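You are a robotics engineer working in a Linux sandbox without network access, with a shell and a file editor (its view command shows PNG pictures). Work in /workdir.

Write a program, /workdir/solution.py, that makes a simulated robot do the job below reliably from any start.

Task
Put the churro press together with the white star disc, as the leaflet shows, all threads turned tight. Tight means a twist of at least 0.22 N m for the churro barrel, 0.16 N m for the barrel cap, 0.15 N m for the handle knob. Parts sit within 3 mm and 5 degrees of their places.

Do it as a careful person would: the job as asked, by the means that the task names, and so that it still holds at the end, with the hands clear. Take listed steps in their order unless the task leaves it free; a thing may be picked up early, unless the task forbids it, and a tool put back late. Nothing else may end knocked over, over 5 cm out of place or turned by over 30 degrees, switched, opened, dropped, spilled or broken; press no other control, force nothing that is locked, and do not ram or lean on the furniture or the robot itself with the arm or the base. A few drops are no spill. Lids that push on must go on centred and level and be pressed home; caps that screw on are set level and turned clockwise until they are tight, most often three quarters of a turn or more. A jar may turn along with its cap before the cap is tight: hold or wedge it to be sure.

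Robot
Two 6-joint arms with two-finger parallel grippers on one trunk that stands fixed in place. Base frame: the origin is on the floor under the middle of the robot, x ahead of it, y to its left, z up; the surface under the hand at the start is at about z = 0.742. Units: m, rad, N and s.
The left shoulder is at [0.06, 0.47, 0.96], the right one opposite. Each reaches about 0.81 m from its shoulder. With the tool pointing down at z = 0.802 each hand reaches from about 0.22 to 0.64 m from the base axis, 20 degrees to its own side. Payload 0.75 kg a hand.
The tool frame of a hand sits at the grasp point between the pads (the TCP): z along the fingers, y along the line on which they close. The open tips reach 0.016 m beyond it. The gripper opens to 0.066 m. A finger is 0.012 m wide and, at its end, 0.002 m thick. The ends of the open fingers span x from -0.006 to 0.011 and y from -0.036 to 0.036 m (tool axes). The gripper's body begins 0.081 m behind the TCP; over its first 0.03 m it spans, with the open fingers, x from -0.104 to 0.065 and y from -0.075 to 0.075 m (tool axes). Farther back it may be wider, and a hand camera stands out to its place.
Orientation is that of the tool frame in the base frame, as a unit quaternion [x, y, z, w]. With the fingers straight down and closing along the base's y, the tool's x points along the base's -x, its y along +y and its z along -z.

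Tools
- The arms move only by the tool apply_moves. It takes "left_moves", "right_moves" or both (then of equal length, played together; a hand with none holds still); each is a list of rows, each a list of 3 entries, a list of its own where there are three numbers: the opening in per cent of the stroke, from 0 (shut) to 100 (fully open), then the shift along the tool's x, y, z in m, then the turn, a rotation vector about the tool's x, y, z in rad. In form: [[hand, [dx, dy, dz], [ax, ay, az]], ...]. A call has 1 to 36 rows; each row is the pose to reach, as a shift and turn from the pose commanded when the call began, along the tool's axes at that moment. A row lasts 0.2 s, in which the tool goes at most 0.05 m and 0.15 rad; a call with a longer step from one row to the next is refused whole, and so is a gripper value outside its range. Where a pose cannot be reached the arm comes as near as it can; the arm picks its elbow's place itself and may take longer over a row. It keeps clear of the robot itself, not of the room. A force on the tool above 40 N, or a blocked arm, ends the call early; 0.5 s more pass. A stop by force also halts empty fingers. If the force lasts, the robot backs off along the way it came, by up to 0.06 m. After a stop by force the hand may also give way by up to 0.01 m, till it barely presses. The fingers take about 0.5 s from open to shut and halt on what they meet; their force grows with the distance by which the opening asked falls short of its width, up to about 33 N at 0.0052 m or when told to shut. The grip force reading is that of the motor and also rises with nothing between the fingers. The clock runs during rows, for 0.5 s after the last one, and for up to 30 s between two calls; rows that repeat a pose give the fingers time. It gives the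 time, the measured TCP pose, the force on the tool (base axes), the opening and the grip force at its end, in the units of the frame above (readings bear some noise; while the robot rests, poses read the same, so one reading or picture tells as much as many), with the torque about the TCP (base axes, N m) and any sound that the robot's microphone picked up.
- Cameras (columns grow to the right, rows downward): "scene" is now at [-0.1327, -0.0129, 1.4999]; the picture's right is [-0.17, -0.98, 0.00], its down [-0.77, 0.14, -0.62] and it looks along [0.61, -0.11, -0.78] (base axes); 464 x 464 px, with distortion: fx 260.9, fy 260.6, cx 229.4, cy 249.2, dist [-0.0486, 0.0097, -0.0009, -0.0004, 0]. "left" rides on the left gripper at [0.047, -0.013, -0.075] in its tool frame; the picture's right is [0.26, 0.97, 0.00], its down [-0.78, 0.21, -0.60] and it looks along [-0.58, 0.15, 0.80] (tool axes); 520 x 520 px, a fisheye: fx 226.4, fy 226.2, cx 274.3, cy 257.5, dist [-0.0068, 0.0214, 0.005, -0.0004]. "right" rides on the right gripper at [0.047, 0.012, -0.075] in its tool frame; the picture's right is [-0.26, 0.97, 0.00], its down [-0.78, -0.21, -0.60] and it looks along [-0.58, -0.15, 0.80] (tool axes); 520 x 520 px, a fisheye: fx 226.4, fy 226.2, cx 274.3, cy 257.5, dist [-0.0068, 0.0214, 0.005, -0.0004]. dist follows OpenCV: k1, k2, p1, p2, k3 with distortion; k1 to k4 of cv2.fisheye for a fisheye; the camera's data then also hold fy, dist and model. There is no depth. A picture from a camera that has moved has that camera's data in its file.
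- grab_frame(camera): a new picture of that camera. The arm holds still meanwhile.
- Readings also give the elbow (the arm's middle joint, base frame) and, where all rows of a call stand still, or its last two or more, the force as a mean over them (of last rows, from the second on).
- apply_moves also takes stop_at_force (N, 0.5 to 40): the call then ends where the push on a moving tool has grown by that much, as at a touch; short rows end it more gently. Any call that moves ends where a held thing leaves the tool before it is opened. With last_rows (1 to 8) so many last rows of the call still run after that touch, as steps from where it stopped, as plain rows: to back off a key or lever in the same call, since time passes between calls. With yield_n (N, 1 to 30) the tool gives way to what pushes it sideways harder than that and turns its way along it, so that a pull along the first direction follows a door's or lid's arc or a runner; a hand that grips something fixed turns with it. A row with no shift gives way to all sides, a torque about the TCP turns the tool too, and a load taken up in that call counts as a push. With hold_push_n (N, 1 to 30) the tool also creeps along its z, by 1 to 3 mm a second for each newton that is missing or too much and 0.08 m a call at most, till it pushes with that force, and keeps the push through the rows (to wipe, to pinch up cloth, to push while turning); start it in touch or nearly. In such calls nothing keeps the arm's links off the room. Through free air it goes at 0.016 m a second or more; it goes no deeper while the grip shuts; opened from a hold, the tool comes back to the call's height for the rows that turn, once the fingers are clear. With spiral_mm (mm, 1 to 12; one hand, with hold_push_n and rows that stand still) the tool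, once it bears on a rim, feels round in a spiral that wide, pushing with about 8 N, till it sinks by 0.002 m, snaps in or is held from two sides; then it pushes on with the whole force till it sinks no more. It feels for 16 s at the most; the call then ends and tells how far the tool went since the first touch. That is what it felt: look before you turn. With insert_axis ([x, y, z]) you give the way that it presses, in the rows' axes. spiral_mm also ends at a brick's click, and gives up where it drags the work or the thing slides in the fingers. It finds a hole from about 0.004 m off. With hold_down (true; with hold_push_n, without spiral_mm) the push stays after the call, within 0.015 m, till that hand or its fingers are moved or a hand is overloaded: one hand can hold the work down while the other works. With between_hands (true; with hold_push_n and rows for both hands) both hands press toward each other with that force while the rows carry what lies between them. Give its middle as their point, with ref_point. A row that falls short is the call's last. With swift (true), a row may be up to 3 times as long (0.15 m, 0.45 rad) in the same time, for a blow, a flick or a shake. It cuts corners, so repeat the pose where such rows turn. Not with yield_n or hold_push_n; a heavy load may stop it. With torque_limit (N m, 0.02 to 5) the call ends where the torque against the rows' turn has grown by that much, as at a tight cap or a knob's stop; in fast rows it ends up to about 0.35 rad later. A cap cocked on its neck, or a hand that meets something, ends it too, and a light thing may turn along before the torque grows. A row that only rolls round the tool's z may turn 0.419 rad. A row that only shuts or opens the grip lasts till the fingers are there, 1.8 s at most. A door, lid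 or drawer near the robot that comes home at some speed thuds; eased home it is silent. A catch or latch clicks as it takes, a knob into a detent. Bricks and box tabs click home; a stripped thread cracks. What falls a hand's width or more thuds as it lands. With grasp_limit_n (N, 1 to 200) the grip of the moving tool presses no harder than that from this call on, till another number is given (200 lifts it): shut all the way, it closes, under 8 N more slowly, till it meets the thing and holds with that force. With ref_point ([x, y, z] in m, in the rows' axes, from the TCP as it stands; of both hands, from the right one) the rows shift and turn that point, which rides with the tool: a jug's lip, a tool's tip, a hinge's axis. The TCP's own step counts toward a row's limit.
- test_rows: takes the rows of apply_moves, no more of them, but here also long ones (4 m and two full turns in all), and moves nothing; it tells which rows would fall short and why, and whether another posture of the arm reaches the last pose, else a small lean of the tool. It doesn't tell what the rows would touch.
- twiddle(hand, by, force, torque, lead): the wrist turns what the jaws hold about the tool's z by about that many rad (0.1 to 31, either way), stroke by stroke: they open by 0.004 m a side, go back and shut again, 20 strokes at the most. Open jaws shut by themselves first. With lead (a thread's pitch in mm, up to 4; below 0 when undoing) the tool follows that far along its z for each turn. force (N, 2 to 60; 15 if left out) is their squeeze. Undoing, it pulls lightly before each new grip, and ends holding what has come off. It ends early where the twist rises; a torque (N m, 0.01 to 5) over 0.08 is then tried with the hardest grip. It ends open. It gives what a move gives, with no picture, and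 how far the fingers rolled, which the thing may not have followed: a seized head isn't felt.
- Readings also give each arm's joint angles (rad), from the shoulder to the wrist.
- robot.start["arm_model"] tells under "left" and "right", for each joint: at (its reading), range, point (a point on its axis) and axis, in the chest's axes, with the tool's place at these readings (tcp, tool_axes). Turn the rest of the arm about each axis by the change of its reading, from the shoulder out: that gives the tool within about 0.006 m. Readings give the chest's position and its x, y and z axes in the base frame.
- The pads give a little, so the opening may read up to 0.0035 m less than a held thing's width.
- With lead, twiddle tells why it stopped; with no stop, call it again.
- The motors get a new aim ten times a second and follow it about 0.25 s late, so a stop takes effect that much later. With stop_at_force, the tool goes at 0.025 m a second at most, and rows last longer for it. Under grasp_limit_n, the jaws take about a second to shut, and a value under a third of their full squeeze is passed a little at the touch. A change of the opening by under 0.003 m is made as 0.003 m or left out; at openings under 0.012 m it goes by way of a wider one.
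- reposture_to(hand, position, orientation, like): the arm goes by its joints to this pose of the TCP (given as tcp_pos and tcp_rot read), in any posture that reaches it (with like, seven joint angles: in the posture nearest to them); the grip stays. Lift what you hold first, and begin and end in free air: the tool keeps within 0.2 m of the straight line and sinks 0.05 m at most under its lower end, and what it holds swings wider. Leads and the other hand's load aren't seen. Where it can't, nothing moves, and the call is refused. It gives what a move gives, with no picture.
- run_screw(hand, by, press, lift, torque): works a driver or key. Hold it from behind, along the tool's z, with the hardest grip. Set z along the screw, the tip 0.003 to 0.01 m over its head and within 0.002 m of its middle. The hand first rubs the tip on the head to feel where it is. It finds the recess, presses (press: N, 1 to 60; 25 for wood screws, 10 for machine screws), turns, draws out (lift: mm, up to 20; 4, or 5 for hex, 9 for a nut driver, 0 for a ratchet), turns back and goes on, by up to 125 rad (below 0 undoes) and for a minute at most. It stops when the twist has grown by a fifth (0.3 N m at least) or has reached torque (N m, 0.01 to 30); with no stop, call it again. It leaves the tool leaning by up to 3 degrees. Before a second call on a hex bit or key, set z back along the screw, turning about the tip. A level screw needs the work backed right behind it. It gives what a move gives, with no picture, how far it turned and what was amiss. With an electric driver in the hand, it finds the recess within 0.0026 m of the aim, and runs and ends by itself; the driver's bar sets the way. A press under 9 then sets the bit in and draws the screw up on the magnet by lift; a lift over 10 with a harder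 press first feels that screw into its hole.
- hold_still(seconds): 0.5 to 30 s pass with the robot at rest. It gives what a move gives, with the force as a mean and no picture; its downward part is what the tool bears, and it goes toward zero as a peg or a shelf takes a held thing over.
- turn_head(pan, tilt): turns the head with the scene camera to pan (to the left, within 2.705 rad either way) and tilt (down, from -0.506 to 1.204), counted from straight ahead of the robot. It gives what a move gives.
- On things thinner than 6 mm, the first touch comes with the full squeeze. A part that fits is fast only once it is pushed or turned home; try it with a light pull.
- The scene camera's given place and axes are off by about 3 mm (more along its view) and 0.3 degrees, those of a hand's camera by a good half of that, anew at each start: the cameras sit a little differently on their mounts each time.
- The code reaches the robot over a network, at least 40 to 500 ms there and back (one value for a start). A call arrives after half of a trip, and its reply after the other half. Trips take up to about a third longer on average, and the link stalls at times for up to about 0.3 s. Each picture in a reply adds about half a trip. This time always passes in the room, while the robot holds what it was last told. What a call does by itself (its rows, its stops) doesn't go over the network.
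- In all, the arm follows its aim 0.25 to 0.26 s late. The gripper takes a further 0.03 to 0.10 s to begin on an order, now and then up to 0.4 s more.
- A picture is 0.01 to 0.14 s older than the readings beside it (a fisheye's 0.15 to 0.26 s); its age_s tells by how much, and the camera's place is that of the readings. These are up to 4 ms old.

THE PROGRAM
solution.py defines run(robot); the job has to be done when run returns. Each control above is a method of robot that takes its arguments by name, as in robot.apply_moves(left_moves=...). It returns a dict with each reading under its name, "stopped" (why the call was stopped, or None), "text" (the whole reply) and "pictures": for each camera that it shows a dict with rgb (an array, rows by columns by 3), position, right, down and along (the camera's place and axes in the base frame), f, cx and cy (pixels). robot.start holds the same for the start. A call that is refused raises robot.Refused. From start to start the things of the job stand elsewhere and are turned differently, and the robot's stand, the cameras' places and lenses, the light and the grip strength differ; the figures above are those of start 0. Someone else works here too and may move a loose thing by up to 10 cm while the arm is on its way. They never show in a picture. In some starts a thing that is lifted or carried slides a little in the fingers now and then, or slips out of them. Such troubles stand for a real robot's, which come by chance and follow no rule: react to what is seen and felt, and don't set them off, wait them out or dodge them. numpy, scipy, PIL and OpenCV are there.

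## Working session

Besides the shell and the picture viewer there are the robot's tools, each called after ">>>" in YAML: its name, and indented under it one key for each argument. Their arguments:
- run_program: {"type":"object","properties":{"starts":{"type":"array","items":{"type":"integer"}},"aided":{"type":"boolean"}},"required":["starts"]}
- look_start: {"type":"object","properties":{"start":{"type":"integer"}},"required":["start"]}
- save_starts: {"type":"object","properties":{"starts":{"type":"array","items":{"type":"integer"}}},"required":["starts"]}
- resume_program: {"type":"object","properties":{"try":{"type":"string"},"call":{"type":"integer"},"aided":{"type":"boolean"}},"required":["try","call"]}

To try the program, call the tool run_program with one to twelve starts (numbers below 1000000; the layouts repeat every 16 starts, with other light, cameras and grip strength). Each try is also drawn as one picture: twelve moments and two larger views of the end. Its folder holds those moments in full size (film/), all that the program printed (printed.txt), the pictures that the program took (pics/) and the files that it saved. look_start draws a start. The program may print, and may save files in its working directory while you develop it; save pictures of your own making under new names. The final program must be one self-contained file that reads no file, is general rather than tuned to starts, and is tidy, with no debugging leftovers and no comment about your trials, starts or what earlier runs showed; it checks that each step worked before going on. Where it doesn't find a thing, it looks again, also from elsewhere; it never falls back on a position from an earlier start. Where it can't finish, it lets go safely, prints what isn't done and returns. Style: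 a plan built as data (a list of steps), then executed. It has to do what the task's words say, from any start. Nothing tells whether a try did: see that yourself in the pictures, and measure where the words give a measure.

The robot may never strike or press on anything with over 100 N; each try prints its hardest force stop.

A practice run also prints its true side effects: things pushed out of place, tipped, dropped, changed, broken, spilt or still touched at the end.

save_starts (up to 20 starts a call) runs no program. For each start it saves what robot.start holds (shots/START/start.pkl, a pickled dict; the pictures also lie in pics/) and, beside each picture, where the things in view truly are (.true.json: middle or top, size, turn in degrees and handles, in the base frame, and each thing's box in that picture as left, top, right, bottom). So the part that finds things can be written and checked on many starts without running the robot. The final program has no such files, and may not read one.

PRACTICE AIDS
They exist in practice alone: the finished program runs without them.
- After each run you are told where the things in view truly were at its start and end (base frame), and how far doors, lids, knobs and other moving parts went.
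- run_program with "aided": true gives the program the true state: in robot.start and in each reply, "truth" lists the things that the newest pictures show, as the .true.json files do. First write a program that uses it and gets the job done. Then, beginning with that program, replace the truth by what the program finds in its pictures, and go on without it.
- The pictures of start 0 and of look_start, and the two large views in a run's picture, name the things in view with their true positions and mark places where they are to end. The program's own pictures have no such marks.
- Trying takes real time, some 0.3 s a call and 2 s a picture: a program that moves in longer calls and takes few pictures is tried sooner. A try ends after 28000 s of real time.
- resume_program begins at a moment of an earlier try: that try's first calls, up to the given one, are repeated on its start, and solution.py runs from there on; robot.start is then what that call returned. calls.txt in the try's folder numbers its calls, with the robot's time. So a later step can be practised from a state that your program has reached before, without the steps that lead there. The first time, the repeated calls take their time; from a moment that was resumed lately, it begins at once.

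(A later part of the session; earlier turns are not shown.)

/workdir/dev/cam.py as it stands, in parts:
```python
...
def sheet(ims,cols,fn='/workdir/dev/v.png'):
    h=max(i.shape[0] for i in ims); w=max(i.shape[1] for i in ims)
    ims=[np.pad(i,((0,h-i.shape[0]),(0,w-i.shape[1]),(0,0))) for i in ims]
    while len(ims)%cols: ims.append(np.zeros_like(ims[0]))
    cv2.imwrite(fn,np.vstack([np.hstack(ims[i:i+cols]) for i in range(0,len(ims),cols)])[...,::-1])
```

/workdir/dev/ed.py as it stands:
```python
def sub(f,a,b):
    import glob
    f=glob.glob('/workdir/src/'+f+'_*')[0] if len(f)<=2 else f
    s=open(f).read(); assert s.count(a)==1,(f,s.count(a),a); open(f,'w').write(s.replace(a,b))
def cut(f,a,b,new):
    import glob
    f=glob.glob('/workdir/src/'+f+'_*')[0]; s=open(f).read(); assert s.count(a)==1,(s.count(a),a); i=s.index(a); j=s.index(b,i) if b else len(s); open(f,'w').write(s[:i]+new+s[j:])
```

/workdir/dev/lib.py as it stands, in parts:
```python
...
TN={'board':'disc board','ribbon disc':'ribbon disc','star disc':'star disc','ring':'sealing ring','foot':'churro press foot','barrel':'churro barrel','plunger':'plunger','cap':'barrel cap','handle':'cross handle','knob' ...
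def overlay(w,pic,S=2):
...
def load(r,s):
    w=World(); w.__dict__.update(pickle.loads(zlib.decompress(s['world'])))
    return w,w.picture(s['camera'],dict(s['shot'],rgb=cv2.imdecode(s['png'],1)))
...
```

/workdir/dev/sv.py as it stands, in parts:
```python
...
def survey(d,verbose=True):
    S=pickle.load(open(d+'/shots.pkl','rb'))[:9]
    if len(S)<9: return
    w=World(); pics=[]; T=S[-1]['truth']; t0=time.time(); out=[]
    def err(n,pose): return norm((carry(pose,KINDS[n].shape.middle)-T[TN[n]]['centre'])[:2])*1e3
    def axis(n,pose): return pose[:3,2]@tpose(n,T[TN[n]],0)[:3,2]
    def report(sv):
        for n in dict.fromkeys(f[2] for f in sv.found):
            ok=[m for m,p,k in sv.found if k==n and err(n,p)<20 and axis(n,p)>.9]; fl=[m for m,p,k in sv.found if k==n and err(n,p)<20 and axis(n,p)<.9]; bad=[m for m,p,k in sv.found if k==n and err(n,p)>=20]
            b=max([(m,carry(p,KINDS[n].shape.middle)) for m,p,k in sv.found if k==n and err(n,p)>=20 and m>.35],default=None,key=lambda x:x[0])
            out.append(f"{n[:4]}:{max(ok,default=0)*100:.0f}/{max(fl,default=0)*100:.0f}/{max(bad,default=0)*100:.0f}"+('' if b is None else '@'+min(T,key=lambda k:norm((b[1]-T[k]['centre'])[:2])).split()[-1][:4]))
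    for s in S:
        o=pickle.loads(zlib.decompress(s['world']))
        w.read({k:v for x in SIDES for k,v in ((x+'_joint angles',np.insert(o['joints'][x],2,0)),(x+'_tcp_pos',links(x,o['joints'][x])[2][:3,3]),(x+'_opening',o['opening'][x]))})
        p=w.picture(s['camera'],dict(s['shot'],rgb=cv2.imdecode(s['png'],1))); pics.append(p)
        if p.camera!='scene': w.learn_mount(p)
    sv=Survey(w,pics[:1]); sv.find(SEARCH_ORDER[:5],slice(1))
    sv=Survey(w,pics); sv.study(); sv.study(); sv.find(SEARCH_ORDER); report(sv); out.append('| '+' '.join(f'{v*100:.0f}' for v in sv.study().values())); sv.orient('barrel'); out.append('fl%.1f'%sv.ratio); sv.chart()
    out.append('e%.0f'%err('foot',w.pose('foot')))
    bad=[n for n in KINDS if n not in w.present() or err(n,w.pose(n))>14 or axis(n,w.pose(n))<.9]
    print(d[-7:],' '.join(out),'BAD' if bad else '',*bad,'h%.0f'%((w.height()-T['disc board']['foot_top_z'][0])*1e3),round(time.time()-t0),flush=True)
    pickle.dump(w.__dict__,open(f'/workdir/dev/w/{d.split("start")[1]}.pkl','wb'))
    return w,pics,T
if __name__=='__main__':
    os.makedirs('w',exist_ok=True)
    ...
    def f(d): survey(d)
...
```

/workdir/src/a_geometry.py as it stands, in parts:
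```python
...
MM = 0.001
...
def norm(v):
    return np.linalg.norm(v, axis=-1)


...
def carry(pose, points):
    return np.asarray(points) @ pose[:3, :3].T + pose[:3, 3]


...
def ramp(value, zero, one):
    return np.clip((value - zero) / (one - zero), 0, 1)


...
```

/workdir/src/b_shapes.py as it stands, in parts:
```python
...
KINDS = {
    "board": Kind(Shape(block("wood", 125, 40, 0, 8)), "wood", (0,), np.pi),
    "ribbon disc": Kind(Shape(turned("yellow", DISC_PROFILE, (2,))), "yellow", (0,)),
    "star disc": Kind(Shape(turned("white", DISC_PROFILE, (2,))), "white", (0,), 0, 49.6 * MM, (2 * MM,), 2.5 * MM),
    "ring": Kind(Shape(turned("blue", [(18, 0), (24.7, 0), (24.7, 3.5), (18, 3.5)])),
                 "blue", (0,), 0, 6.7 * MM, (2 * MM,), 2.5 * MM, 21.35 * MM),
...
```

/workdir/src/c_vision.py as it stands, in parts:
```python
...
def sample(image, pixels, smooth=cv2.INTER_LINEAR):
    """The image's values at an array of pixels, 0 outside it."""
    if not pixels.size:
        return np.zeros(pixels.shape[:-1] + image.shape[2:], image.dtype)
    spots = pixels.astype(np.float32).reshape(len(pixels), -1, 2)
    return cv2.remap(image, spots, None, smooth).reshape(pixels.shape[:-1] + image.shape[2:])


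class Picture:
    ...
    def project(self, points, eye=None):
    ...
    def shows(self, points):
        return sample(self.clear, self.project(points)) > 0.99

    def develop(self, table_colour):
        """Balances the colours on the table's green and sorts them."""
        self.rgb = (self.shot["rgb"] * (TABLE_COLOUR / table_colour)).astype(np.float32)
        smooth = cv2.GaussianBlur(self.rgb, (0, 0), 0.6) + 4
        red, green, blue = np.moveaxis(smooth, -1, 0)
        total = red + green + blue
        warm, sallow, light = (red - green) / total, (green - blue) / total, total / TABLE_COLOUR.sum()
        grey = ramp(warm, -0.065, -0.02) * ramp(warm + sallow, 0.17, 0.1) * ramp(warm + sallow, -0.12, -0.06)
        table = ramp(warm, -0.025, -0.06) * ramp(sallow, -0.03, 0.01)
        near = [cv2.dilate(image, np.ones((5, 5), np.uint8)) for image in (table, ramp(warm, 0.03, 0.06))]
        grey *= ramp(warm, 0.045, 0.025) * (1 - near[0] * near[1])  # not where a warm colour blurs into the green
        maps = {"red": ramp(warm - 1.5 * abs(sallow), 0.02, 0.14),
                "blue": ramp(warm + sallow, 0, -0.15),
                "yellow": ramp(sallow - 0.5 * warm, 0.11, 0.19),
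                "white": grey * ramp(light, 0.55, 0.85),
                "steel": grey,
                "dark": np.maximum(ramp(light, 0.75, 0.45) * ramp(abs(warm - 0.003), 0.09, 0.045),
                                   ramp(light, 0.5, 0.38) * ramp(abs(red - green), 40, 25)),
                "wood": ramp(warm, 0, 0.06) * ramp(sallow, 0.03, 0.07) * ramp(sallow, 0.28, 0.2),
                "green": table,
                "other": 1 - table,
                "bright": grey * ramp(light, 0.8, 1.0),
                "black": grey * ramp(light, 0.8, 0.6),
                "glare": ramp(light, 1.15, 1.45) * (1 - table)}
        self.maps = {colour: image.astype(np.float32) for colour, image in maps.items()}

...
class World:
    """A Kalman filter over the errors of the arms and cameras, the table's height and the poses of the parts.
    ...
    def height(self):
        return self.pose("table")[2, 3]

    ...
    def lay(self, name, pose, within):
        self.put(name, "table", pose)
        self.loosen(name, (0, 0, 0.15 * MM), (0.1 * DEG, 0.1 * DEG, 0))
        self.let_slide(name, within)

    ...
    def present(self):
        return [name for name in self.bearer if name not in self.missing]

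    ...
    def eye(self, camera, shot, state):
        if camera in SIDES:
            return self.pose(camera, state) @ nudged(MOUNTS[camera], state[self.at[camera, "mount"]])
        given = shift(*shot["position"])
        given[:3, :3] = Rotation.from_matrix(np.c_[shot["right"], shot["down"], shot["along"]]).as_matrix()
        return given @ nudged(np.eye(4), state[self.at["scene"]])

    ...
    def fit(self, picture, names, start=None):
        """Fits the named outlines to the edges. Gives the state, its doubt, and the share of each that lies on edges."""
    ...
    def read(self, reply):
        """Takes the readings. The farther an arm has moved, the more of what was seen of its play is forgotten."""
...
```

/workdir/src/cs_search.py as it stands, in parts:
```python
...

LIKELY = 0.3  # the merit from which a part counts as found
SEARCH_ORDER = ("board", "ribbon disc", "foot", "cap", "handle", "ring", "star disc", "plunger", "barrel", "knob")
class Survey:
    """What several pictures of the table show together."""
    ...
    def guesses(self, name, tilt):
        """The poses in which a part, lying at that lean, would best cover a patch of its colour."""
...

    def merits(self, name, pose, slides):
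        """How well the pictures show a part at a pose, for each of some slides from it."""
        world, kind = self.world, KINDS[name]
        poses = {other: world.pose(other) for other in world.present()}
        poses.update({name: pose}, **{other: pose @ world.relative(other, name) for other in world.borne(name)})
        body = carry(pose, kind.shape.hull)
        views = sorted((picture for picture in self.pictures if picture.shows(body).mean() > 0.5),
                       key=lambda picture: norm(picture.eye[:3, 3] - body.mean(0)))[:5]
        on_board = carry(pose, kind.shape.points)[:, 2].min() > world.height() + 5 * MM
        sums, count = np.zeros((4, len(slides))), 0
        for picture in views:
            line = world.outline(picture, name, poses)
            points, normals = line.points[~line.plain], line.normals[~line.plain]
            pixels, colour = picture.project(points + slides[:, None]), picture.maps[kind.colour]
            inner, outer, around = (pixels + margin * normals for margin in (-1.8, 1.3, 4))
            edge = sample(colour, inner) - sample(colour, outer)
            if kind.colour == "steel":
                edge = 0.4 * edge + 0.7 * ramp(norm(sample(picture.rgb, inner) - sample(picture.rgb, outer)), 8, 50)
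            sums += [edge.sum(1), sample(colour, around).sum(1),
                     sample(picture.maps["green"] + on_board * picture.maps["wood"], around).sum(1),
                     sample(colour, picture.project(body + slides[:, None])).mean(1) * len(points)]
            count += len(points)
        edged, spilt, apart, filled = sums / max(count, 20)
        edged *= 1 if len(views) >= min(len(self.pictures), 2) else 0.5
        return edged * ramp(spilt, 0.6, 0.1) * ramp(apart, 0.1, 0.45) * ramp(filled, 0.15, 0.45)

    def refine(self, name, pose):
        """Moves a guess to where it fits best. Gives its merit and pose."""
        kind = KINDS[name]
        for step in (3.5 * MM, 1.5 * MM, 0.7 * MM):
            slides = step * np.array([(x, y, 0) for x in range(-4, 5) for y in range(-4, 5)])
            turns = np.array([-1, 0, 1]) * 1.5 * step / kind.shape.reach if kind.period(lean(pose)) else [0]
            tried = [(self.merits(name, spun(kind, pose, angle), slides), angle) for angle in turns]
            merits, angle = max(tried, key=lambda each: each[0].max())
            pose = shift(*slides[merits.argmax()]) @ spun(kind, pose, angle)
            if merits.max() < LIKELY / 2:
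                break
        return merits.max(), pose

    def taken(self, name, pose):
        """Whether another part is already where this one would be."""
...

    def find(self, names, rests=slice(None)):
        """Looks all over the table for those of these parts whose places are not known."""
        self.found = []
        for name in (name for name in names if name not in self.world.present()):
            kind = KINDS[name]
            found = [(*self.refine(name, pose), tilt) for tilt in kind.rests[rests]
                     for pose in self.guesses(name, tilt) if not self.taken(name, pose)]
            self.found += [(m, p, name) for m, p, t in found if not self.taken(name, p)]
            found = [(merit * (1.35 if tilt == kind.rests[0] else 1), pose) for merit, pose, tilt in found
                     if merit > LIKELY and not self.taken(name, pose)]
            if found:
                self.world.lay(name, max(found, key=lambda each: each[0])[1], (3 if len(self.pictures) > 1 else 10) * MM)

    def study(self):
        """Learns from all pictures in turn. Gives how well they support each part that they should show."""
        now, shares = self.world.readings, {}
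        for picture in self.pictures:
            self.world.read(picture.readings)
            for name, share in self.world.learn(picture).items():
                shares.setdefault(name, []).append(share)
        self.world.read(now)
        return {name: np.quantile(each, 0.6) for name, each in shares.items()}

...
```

```bash
cd /workdir/dev; cat > /tmp/e.py <<'E'
from ed import *
cut('cs','    def find(','    def study(','''    def support(self, name, pose):
        """The share of a part's outline that lies on edges, once it is fitted from that pose."""
        trial, shares = copy.deepcopy(self.world), []
        trial.lay(name, pose, 2 * MM)
        for picture in self.views(name, pose):
            trial.read(picture.readings)
            trial.state, trial.doubt, support = trial.fit(copy.copy(picture), [name])
            shares.append(support.get(name, 0))
        return np.mean(shares or 0)

    def find(self, names, rests=slice(None)):
        """Looks all over the table for those of these parts whose places are not known."""
        self.found = []
        for name in (name for name in names if name not in self.world.present()):
            kind = KINDS[name]
            found = [(*self.refine(name, pose), tilt) for tilt in kind.rests[rests]
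                     for pose in self.guesses(name, tilt) if not self.taken(name, pose)]
            self.found += [(m, p, name, self.support(name, p)) for m, p, t in found if m > 0.15 and not self.taken(name, p)]
            found = [(merit * (1.35 if tilt == kind.rests[0] else 1), pose) for merit, pose, tilt in found
                     if merit > LIKELY and not self.taken(name, pose)]
            if found:
                self.world.lay(name, max(found, key=lambda each: each[0])[1], (3 if len(self.pictures) > 1 else 10) * MM)

''')
sub('cs','''        body = carry(pose, kind.shape.hull)
        views = sorted((picture for picture in self.pictures if picture.shows(body).mean() > 0.5),
                       key=lambda picture: norm(picture.eye[:3, 3] - body.mean(0)))[:5]
''','''        body, views = carry(pose, kind.shape.hull), self.views(name, pose)
''')
sub('cs','''    def merits(''','''    def views(self, name, pose):
        """The nearest pictures that would show a part at a pose."""
        body = carry(pose, KINDS[name].shape.hull)
        return sorted((picture for picture in self.pictures if picture.shows(body).mean() > 0.5),
                      key=lambda picture: norm(picture.eye[:3, 3] - body.mean(0)))[:5]

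    def merits(''')
s=open('sv.py').read(); i=s.index('    def report'); j=s.index('    for s in S:')
s=s[:i]+'''    def report(sv):
        for n in dict.fromkeys(f[2] for f in sv.found):
            ok=[(m*u*u,m,u) for m,p,k,u in sv.found if k==n and err(n,p)<20 and axis(n,p)>.9]; bad=[(m*u*u,m,u,carry(p,KINDS[n].shape.middle)) for m,p,k,u in sv.found if k==n and err(n,p)>=20]
            o=max(ok,default=(0,0,0)); b=max(bad,default=None,key=lambda x:x[0])
            out.append(f"{n[:4]}:{o[1]*100:.0f},{o[2]*100:.0f}"+('' if b is None else f'/{b[1]*100:.0f},{b[2]*100:.0f}@'+min(T,key=lambda k:norm((b[3]-T[k]['centre'])[:2])).split()[-1][:4]))
'''+s[j:]; open('sv.py','w').write(s)
E
PYTHONPATH=. python /tmp/e.py; time python sv.py 032 033 012
```

```text
start16 ring:99,98 star:90,97 plun:74,90/18,58@leaf barr:56,78/54,72@yoke knob:75,81/43,66@post | 96 93 91 93 96 98 100 88 81 100 fl2.9 e8  h-5 15
start17 ring:99,99 star:87,89/22,40@plun plun:67,84/19,60@leaf barr:74,75/38,56@foot knob:91,100 | 91 82 79 93 96 100 91 85 83 100 fl7.5 e8  h-5 18
start18 ring:99,97 star:84,87/26,40@plun plun:71,85/22,60@cap barr:49,84/43,63@cap knob:81,100/23,65@yoke | 91 82 90 95 95 95 94 83 69 100 fl0.3 e5  h-3 18
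start19 ring:98,96 star:86,83/29,56@plun plun:49,79/19,61@hand barr:74,83/46,59@barr knob:84,100/54,54@brac | 94 80 91 94 97 97 88 83 85 100 fl7.3 e8  h0 19
start20 ring:98,98 star:86,95/31,53@plun plun:61,82/20,53@leaf barr:73,76/47,56@barr knob:87,100/27,62@post | 98 96 92 94 91 98 100 87 80 100 fl6.6 e8  h-4 19
start22 ring:57,70 star:86,83/32,43@plun plun:77,89/19,59@leaf barr:58,71/49,61@knob knob:88,100/48,55@post | 91 71 87 92 96 99 81 85 72 100 fl4.0 e6  h-6 18
start23 ring:99,99 star:90,83/21,35@plun plun:54,83/20,57@foot barr:67,84/42,62@knob knob:84,100/38,63@post | 91 91 86 94 94 100 89 83 82 100 fl3.1 e2  h-8 17
start25 ring:99,97 star:88,82/37,51@plun plun:43,82 barr:77,75/41,63@cap knob:94,100/56,64@post | 94 80 85 94 96 97 90 75 75 100 fl12.5 e4  h-9 19
start26 ring:88,99 star:91,96/24,41@plun plun:66,84/17,61@hand barr:82,67/55,77@yoke knob:65,63/18,45@post | 97 90 95 94 96 99 99 83 68 100 fl1.7 e11  h-3 18
start27 ring:99,100 star:87,95/18,46@plun plun:41,85/17,61@disc barr:72,61/40,55@knob knob:73,100/49,55@brac | 93 84 87 91 95 100 100 84 71 100 fl5.1 e3  h-8 18
start28 ring:98,93 star:92,78/28,47@plun plun:60,86/17,55@barr barr:68,82/42,59@barr knob:88,100/46,75@post | 88 82 82 94 94 93 90 81 83 100 fl4.1 e2  h-5 19
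start29 ring:97,97 star:83,81/28,43@plun plun:63,86/22,60@leaf barr:76,74/42,65@barr knob:88,100 | 89 77 90 92 95 96 80 88 81 100 fl13.6 e9  h-12 20
start31 ring:99,95 star:88,88/28,54@plun plun:33,77/20,52@leaf barr:57,82/41,61@hand knob:87,100/62,67@bar | 93 68 92 93 96 98 87 81 84 100 fl5.1 e4  h-5 18
start14 ring:99,100 star:87,84/33,48@plun plun:29,79/23,59@disc barr:66,78/46,59@barr knob:92,100/41,56@post | 97 74 85 93 95 100 100 79 100 fl7.5 e3 BAD plunger h-9 18
_start8 ring:99,99 star:83,94/32,41@plun plun:76,89/16,58@barr barr:80,69/49,52@barr knob:45,100/37,58@post | 99 89 90 93 96 100 100 90 74 100 fl5.6 e8  h-1 18
real	2m23.095s
user	4m27.525s
sys	0m0.589s
```

```bash
cd /workdir/dev; cat > t8.py <<'E'
from sv import *
import sv as M
ims=[]
for d,n in (('032_start16','barrel'),('033_start26','barrel'),('012_start14','plunger')):
    keep=[]
    o=Survey.find
    def f(s,*a): o(s,*a); keep[:]=s.found
    Survey.find=f
    w,pics,T=survey('/workdir/runs/'+d); Survey.find=o
    err=lambda p:norm((carry(p,KINDS[n].shape.middle)-T[TN[n]]['centre'])[:2])*1e3
    for good in (1,0):
        if n=='plunger' and not good: continue
        m,p=max([(m*u*u,p) for m,p,k,u in keep if k==n and (err(p)<20)==good],key=lambda x:x[0])
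        w.lay(n,p,.001); V=Survey(w,pics).views(n,p)
        for pic in (V+V+V)[:5]:
            c=np.clip((pic.project(carry(p,KINDS[n].shape.middle))*2).astype(int),110,pic.clear.shape[0]*2-110); ims.append(overlay(w,pic,2)[c[1]-110:c[1]+110,c[0]-110:c[0]+110])
sheet(ims,5)
E
python t8.py >/dev/null
```

```text
(no output)
```

View /workdir/dev/v.png

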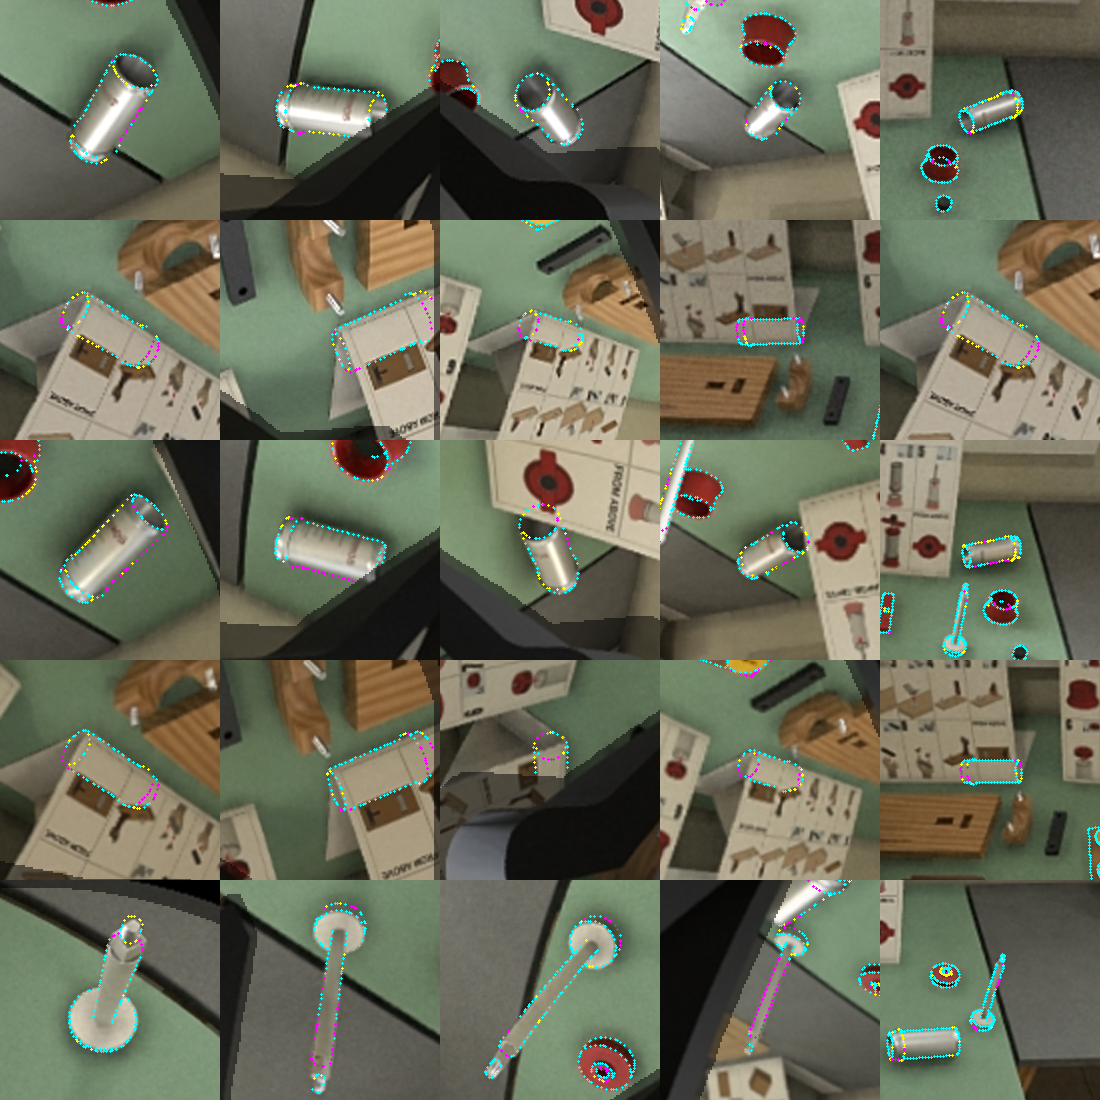

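```bash
cd /workdir/dev; cat > /tmp/e.py <<'E'
from ed import *
sub('cs','''            if kind.colour == "steel":
                edge = 0.4 * edge + 0.7 * ramp(norm(sample(picture.rgb, inner) - sample(picture.rgb, outer)), 8, 50)
''','''            if kind.colour == "steel":  # it mirrors its surroundings, and unlike paper it is shaded
                edge = 0.4 * edge + 0.7 * ramp(norm(sample(picture.rgb, inner) - sample(picture.rgb, outer)), 8, 50)
                shades = sample(picture.rgb, picture.project(0.75 * body + 0.25 * body.mean(0) + slides[:, None])).sum(-1)
                edge *= ramp(np.divide(*np.quantile(shades + 1, (0.9, 0.3), axis=1)), 0.9, 1.25)[:, None]
''')
cut('cs','            self.found += [(m, p, name, self','    def study(','''            self.found += [(m, p, name, self.support(name, p)) for m, p, t in found if m > 0.2 and not self.taken(name, p)]
            found = [(merit * self.support(name, pose) ** 2 * (1.35 if tilt == kind.rests[0] else 1), pose)
                     for merit, pose, tilt in found if merit > LIKELY and not self.taken(name, pose)]
            merit, pose = max(found, key=lambda each: each[0], default=(0, None))
            if merit > LIKELY:
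                self.world.lay(name, pose, (3 if len(self.pictures) > 1 else 10) * MM)

''')
sub('cs','LIKELY = 0.3','LIKELY = 0.2')
sub('cs','< LIKELY / 2','< 0.7 * LIKELY')
sub('c','''                "bright": grey * ramp(light, 0.8, 1.0),
                "black": grey * ramp(light, 0.8, 0.6),
''','')
E
PYTHONPATH=. python /tmp/e.py; time python sv.py 032 033 012 | sed -E 's/ring.*plun:/plun:/'
```

```text
start16 plun:74,90/21,50@leaf barr:56,78/31,74@yoke knob:75,81/43,66@post | 96 93 91 93 96 98 100 88 81 100 fl2.9 e8  h-5 19
start17 plun:67,84 barr:67,75/26,61@foot knob:91,100 | 91 82 79 93 96 99 91 87 82 100 fl7.6 e8  h-5 23
start18 plun:71,85/22,60@cap barr:49,84/33,56@leaf knob:81,100/23,65@yoke | 90 82 89 95 94 95 93 83 84 100 fl3.1 e5  h-4 18
start19 plun:49,79/23,54@leaf barr:74,83/46,59@barr knob:84,100/54,54@brac | 94 80 91 94 97 97 88 83 85 100 fl7.3 e8  h0 23
start20 plun:61,82 barr:73,76/47,56@barr knob:87,100/27,62@post | 98 96 92 94 91 98 100 87 80 100 fl6.6 e8  h-4 22
start22 plun:77,89 barr:58,71/35,62@knob knob:88,100/48,55@post | 91 71 87 92 96 99 81 85 72 100 fl4.0 e6  h-6 21
start23 plun:54,83/20,57@foot barr:67,84/30,62@disc knob:84,100/38,63@post | 91 91 86 94 94 100 89 83 82 100 fl3.1 e2  h-8 21
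start25 plun:43,82 barr:77,75/33,61@leaf knob:94,100/56,64@post | 94 80 85 94 96 97 90 75 75 100 fl12.5 e4  h-9 23
start26 plun:66,84/20,49@leaf barr:82,67/33,78@yoke knob:65,63/23,36@post | 97 90 95 94 96 99 99 83 68 100 fl1.7 e11  h-3 21
start27 plun:41,85 barr:72,61/28,65@disc knob:73,100/49,55@brac | 93 84 87 91 95 100 100 84 71 100 fl5.1 e3  h-8 21
start28 plun:60,86/20,48@leaf barr:68,82/42,59@barr knob:88,100/46,75@post | 88 82 82 94 94 93 90 81 83 100 fl4.1 e2  h-5 21
start29 plun:63,86/22,60@leaf barr:76,74/26,65@leaf knob:88,100 | 89 77 90 92 95 96 80 88 81 100 fl13.6 e9  h-12 24
start31 plun:33,77/20,52@leaf barr:57,82/30,61@hand knob:87,100/62,67@bar | 93 68 92 93 96 98 87 81 84 100 fl5.1 e4  h-5 22
start14 plun:29,79/23,59@disc barr:66,78/46,59@barr knob:92,100/41,56@post | 97 75 86 93 94 100 100 83 77 100 fl7.5 e2  h-10 24
_start8 plun:76,89 barr:80,69/49,52@barr knob:45,100/37,58@post | 99 89 90 93 96 100 100 89 66 100 fl0.1 e8  h-1 23
real	2m47.473s
user	5m11.857s
sys	0m0.571s
```

```bash
cd /workdir/dev; cat > top.py <<'E'
from lib import *
def wl(s):
    w=World(); w.__dict__.update(pickle.load(open(f'/workdir/dev/w/{s}.pkl','rb'))); return w
def top(w,label='',marks=()):
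    K=330; im=np.full((int(.75*K),int(1.15*K),3),40,np.uint8)
    px=lambda p:np.c_[(.68-np.atleast_2d(p)[:,1])*K,(.88-np.atleast_2d(p)[:,0])*K].round().astype(np.int32)
    for u in px(w.bare): cv2.circle(im,tuple(u),1,(90,140,90),-1)
    c=w.clutter[np.argsort(w.clutter[:,2])]
    for u,z in zip(px(c),c[:,2]-w.height()): cv2.circle(im,tuple(u),1,(0,0,0) if z<.025 else (0,0,255) if z<.065 else (255,160,0) if z<.15 else (255,0,255),-1)
    for n in w.present(): cv2.polylines(im,[cv2.convexHull(px(carry(w.pose(n),KINDS[n].shape.skin)))],1,(255,255,255)); cv2.putText(im,n[0],tuple(px(carry(w.pose(n),KINDS[n].shape.middle))[0]+(-3,3)),0,.35,(255,255,0))
    cv2.circle(im,tuple(px(np.array([.06,-.47]))[0]),int(.54*K),(255,0,0))
    for m in marks: cv2.circle(im,tuple(px(m)[0]),3,(255,0,0),-1)
    cv2.putText(im,str(label),(2,im.shape[0]-4),0,.45,(255,255,255)); return im
if __name__=='__main__': sheet([top(wl(s),s) for s in sys.argv[1:]],4)
E
python top.py $(ls w | sed 's/.pkl//' | sort -n); python - <<'E'
import json,glob,collections
H=collections.defaultdict(list)
for s in range(16):
    for t in json.load(open(f'/workdir/shots/{s}/pics/000_scene.true.json'))['things']:
        if 'foot_top_z' in t: H[t['name']].append(round((t['foot_top_z'][1]-t['foot_top_z'][0])*1e3))
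print({k:sorted(set(v)) for k,v in H.items()})
E
```

```text
{'churro press foot': [36], 'star disc': [6], 'sealing ring': [4], 'plunger': [172, 173], 'cross handle': [14, 15], 'churro barrel': [59, 60], 'barrel cap': [20], 'handle knob': [19], 'disc board': [18], 'ribbon disc': [6], 'clamp bar': [14], 'hoof yoke': [72], 'wooden post': [28], 'leaflet': [265, 266]}
```

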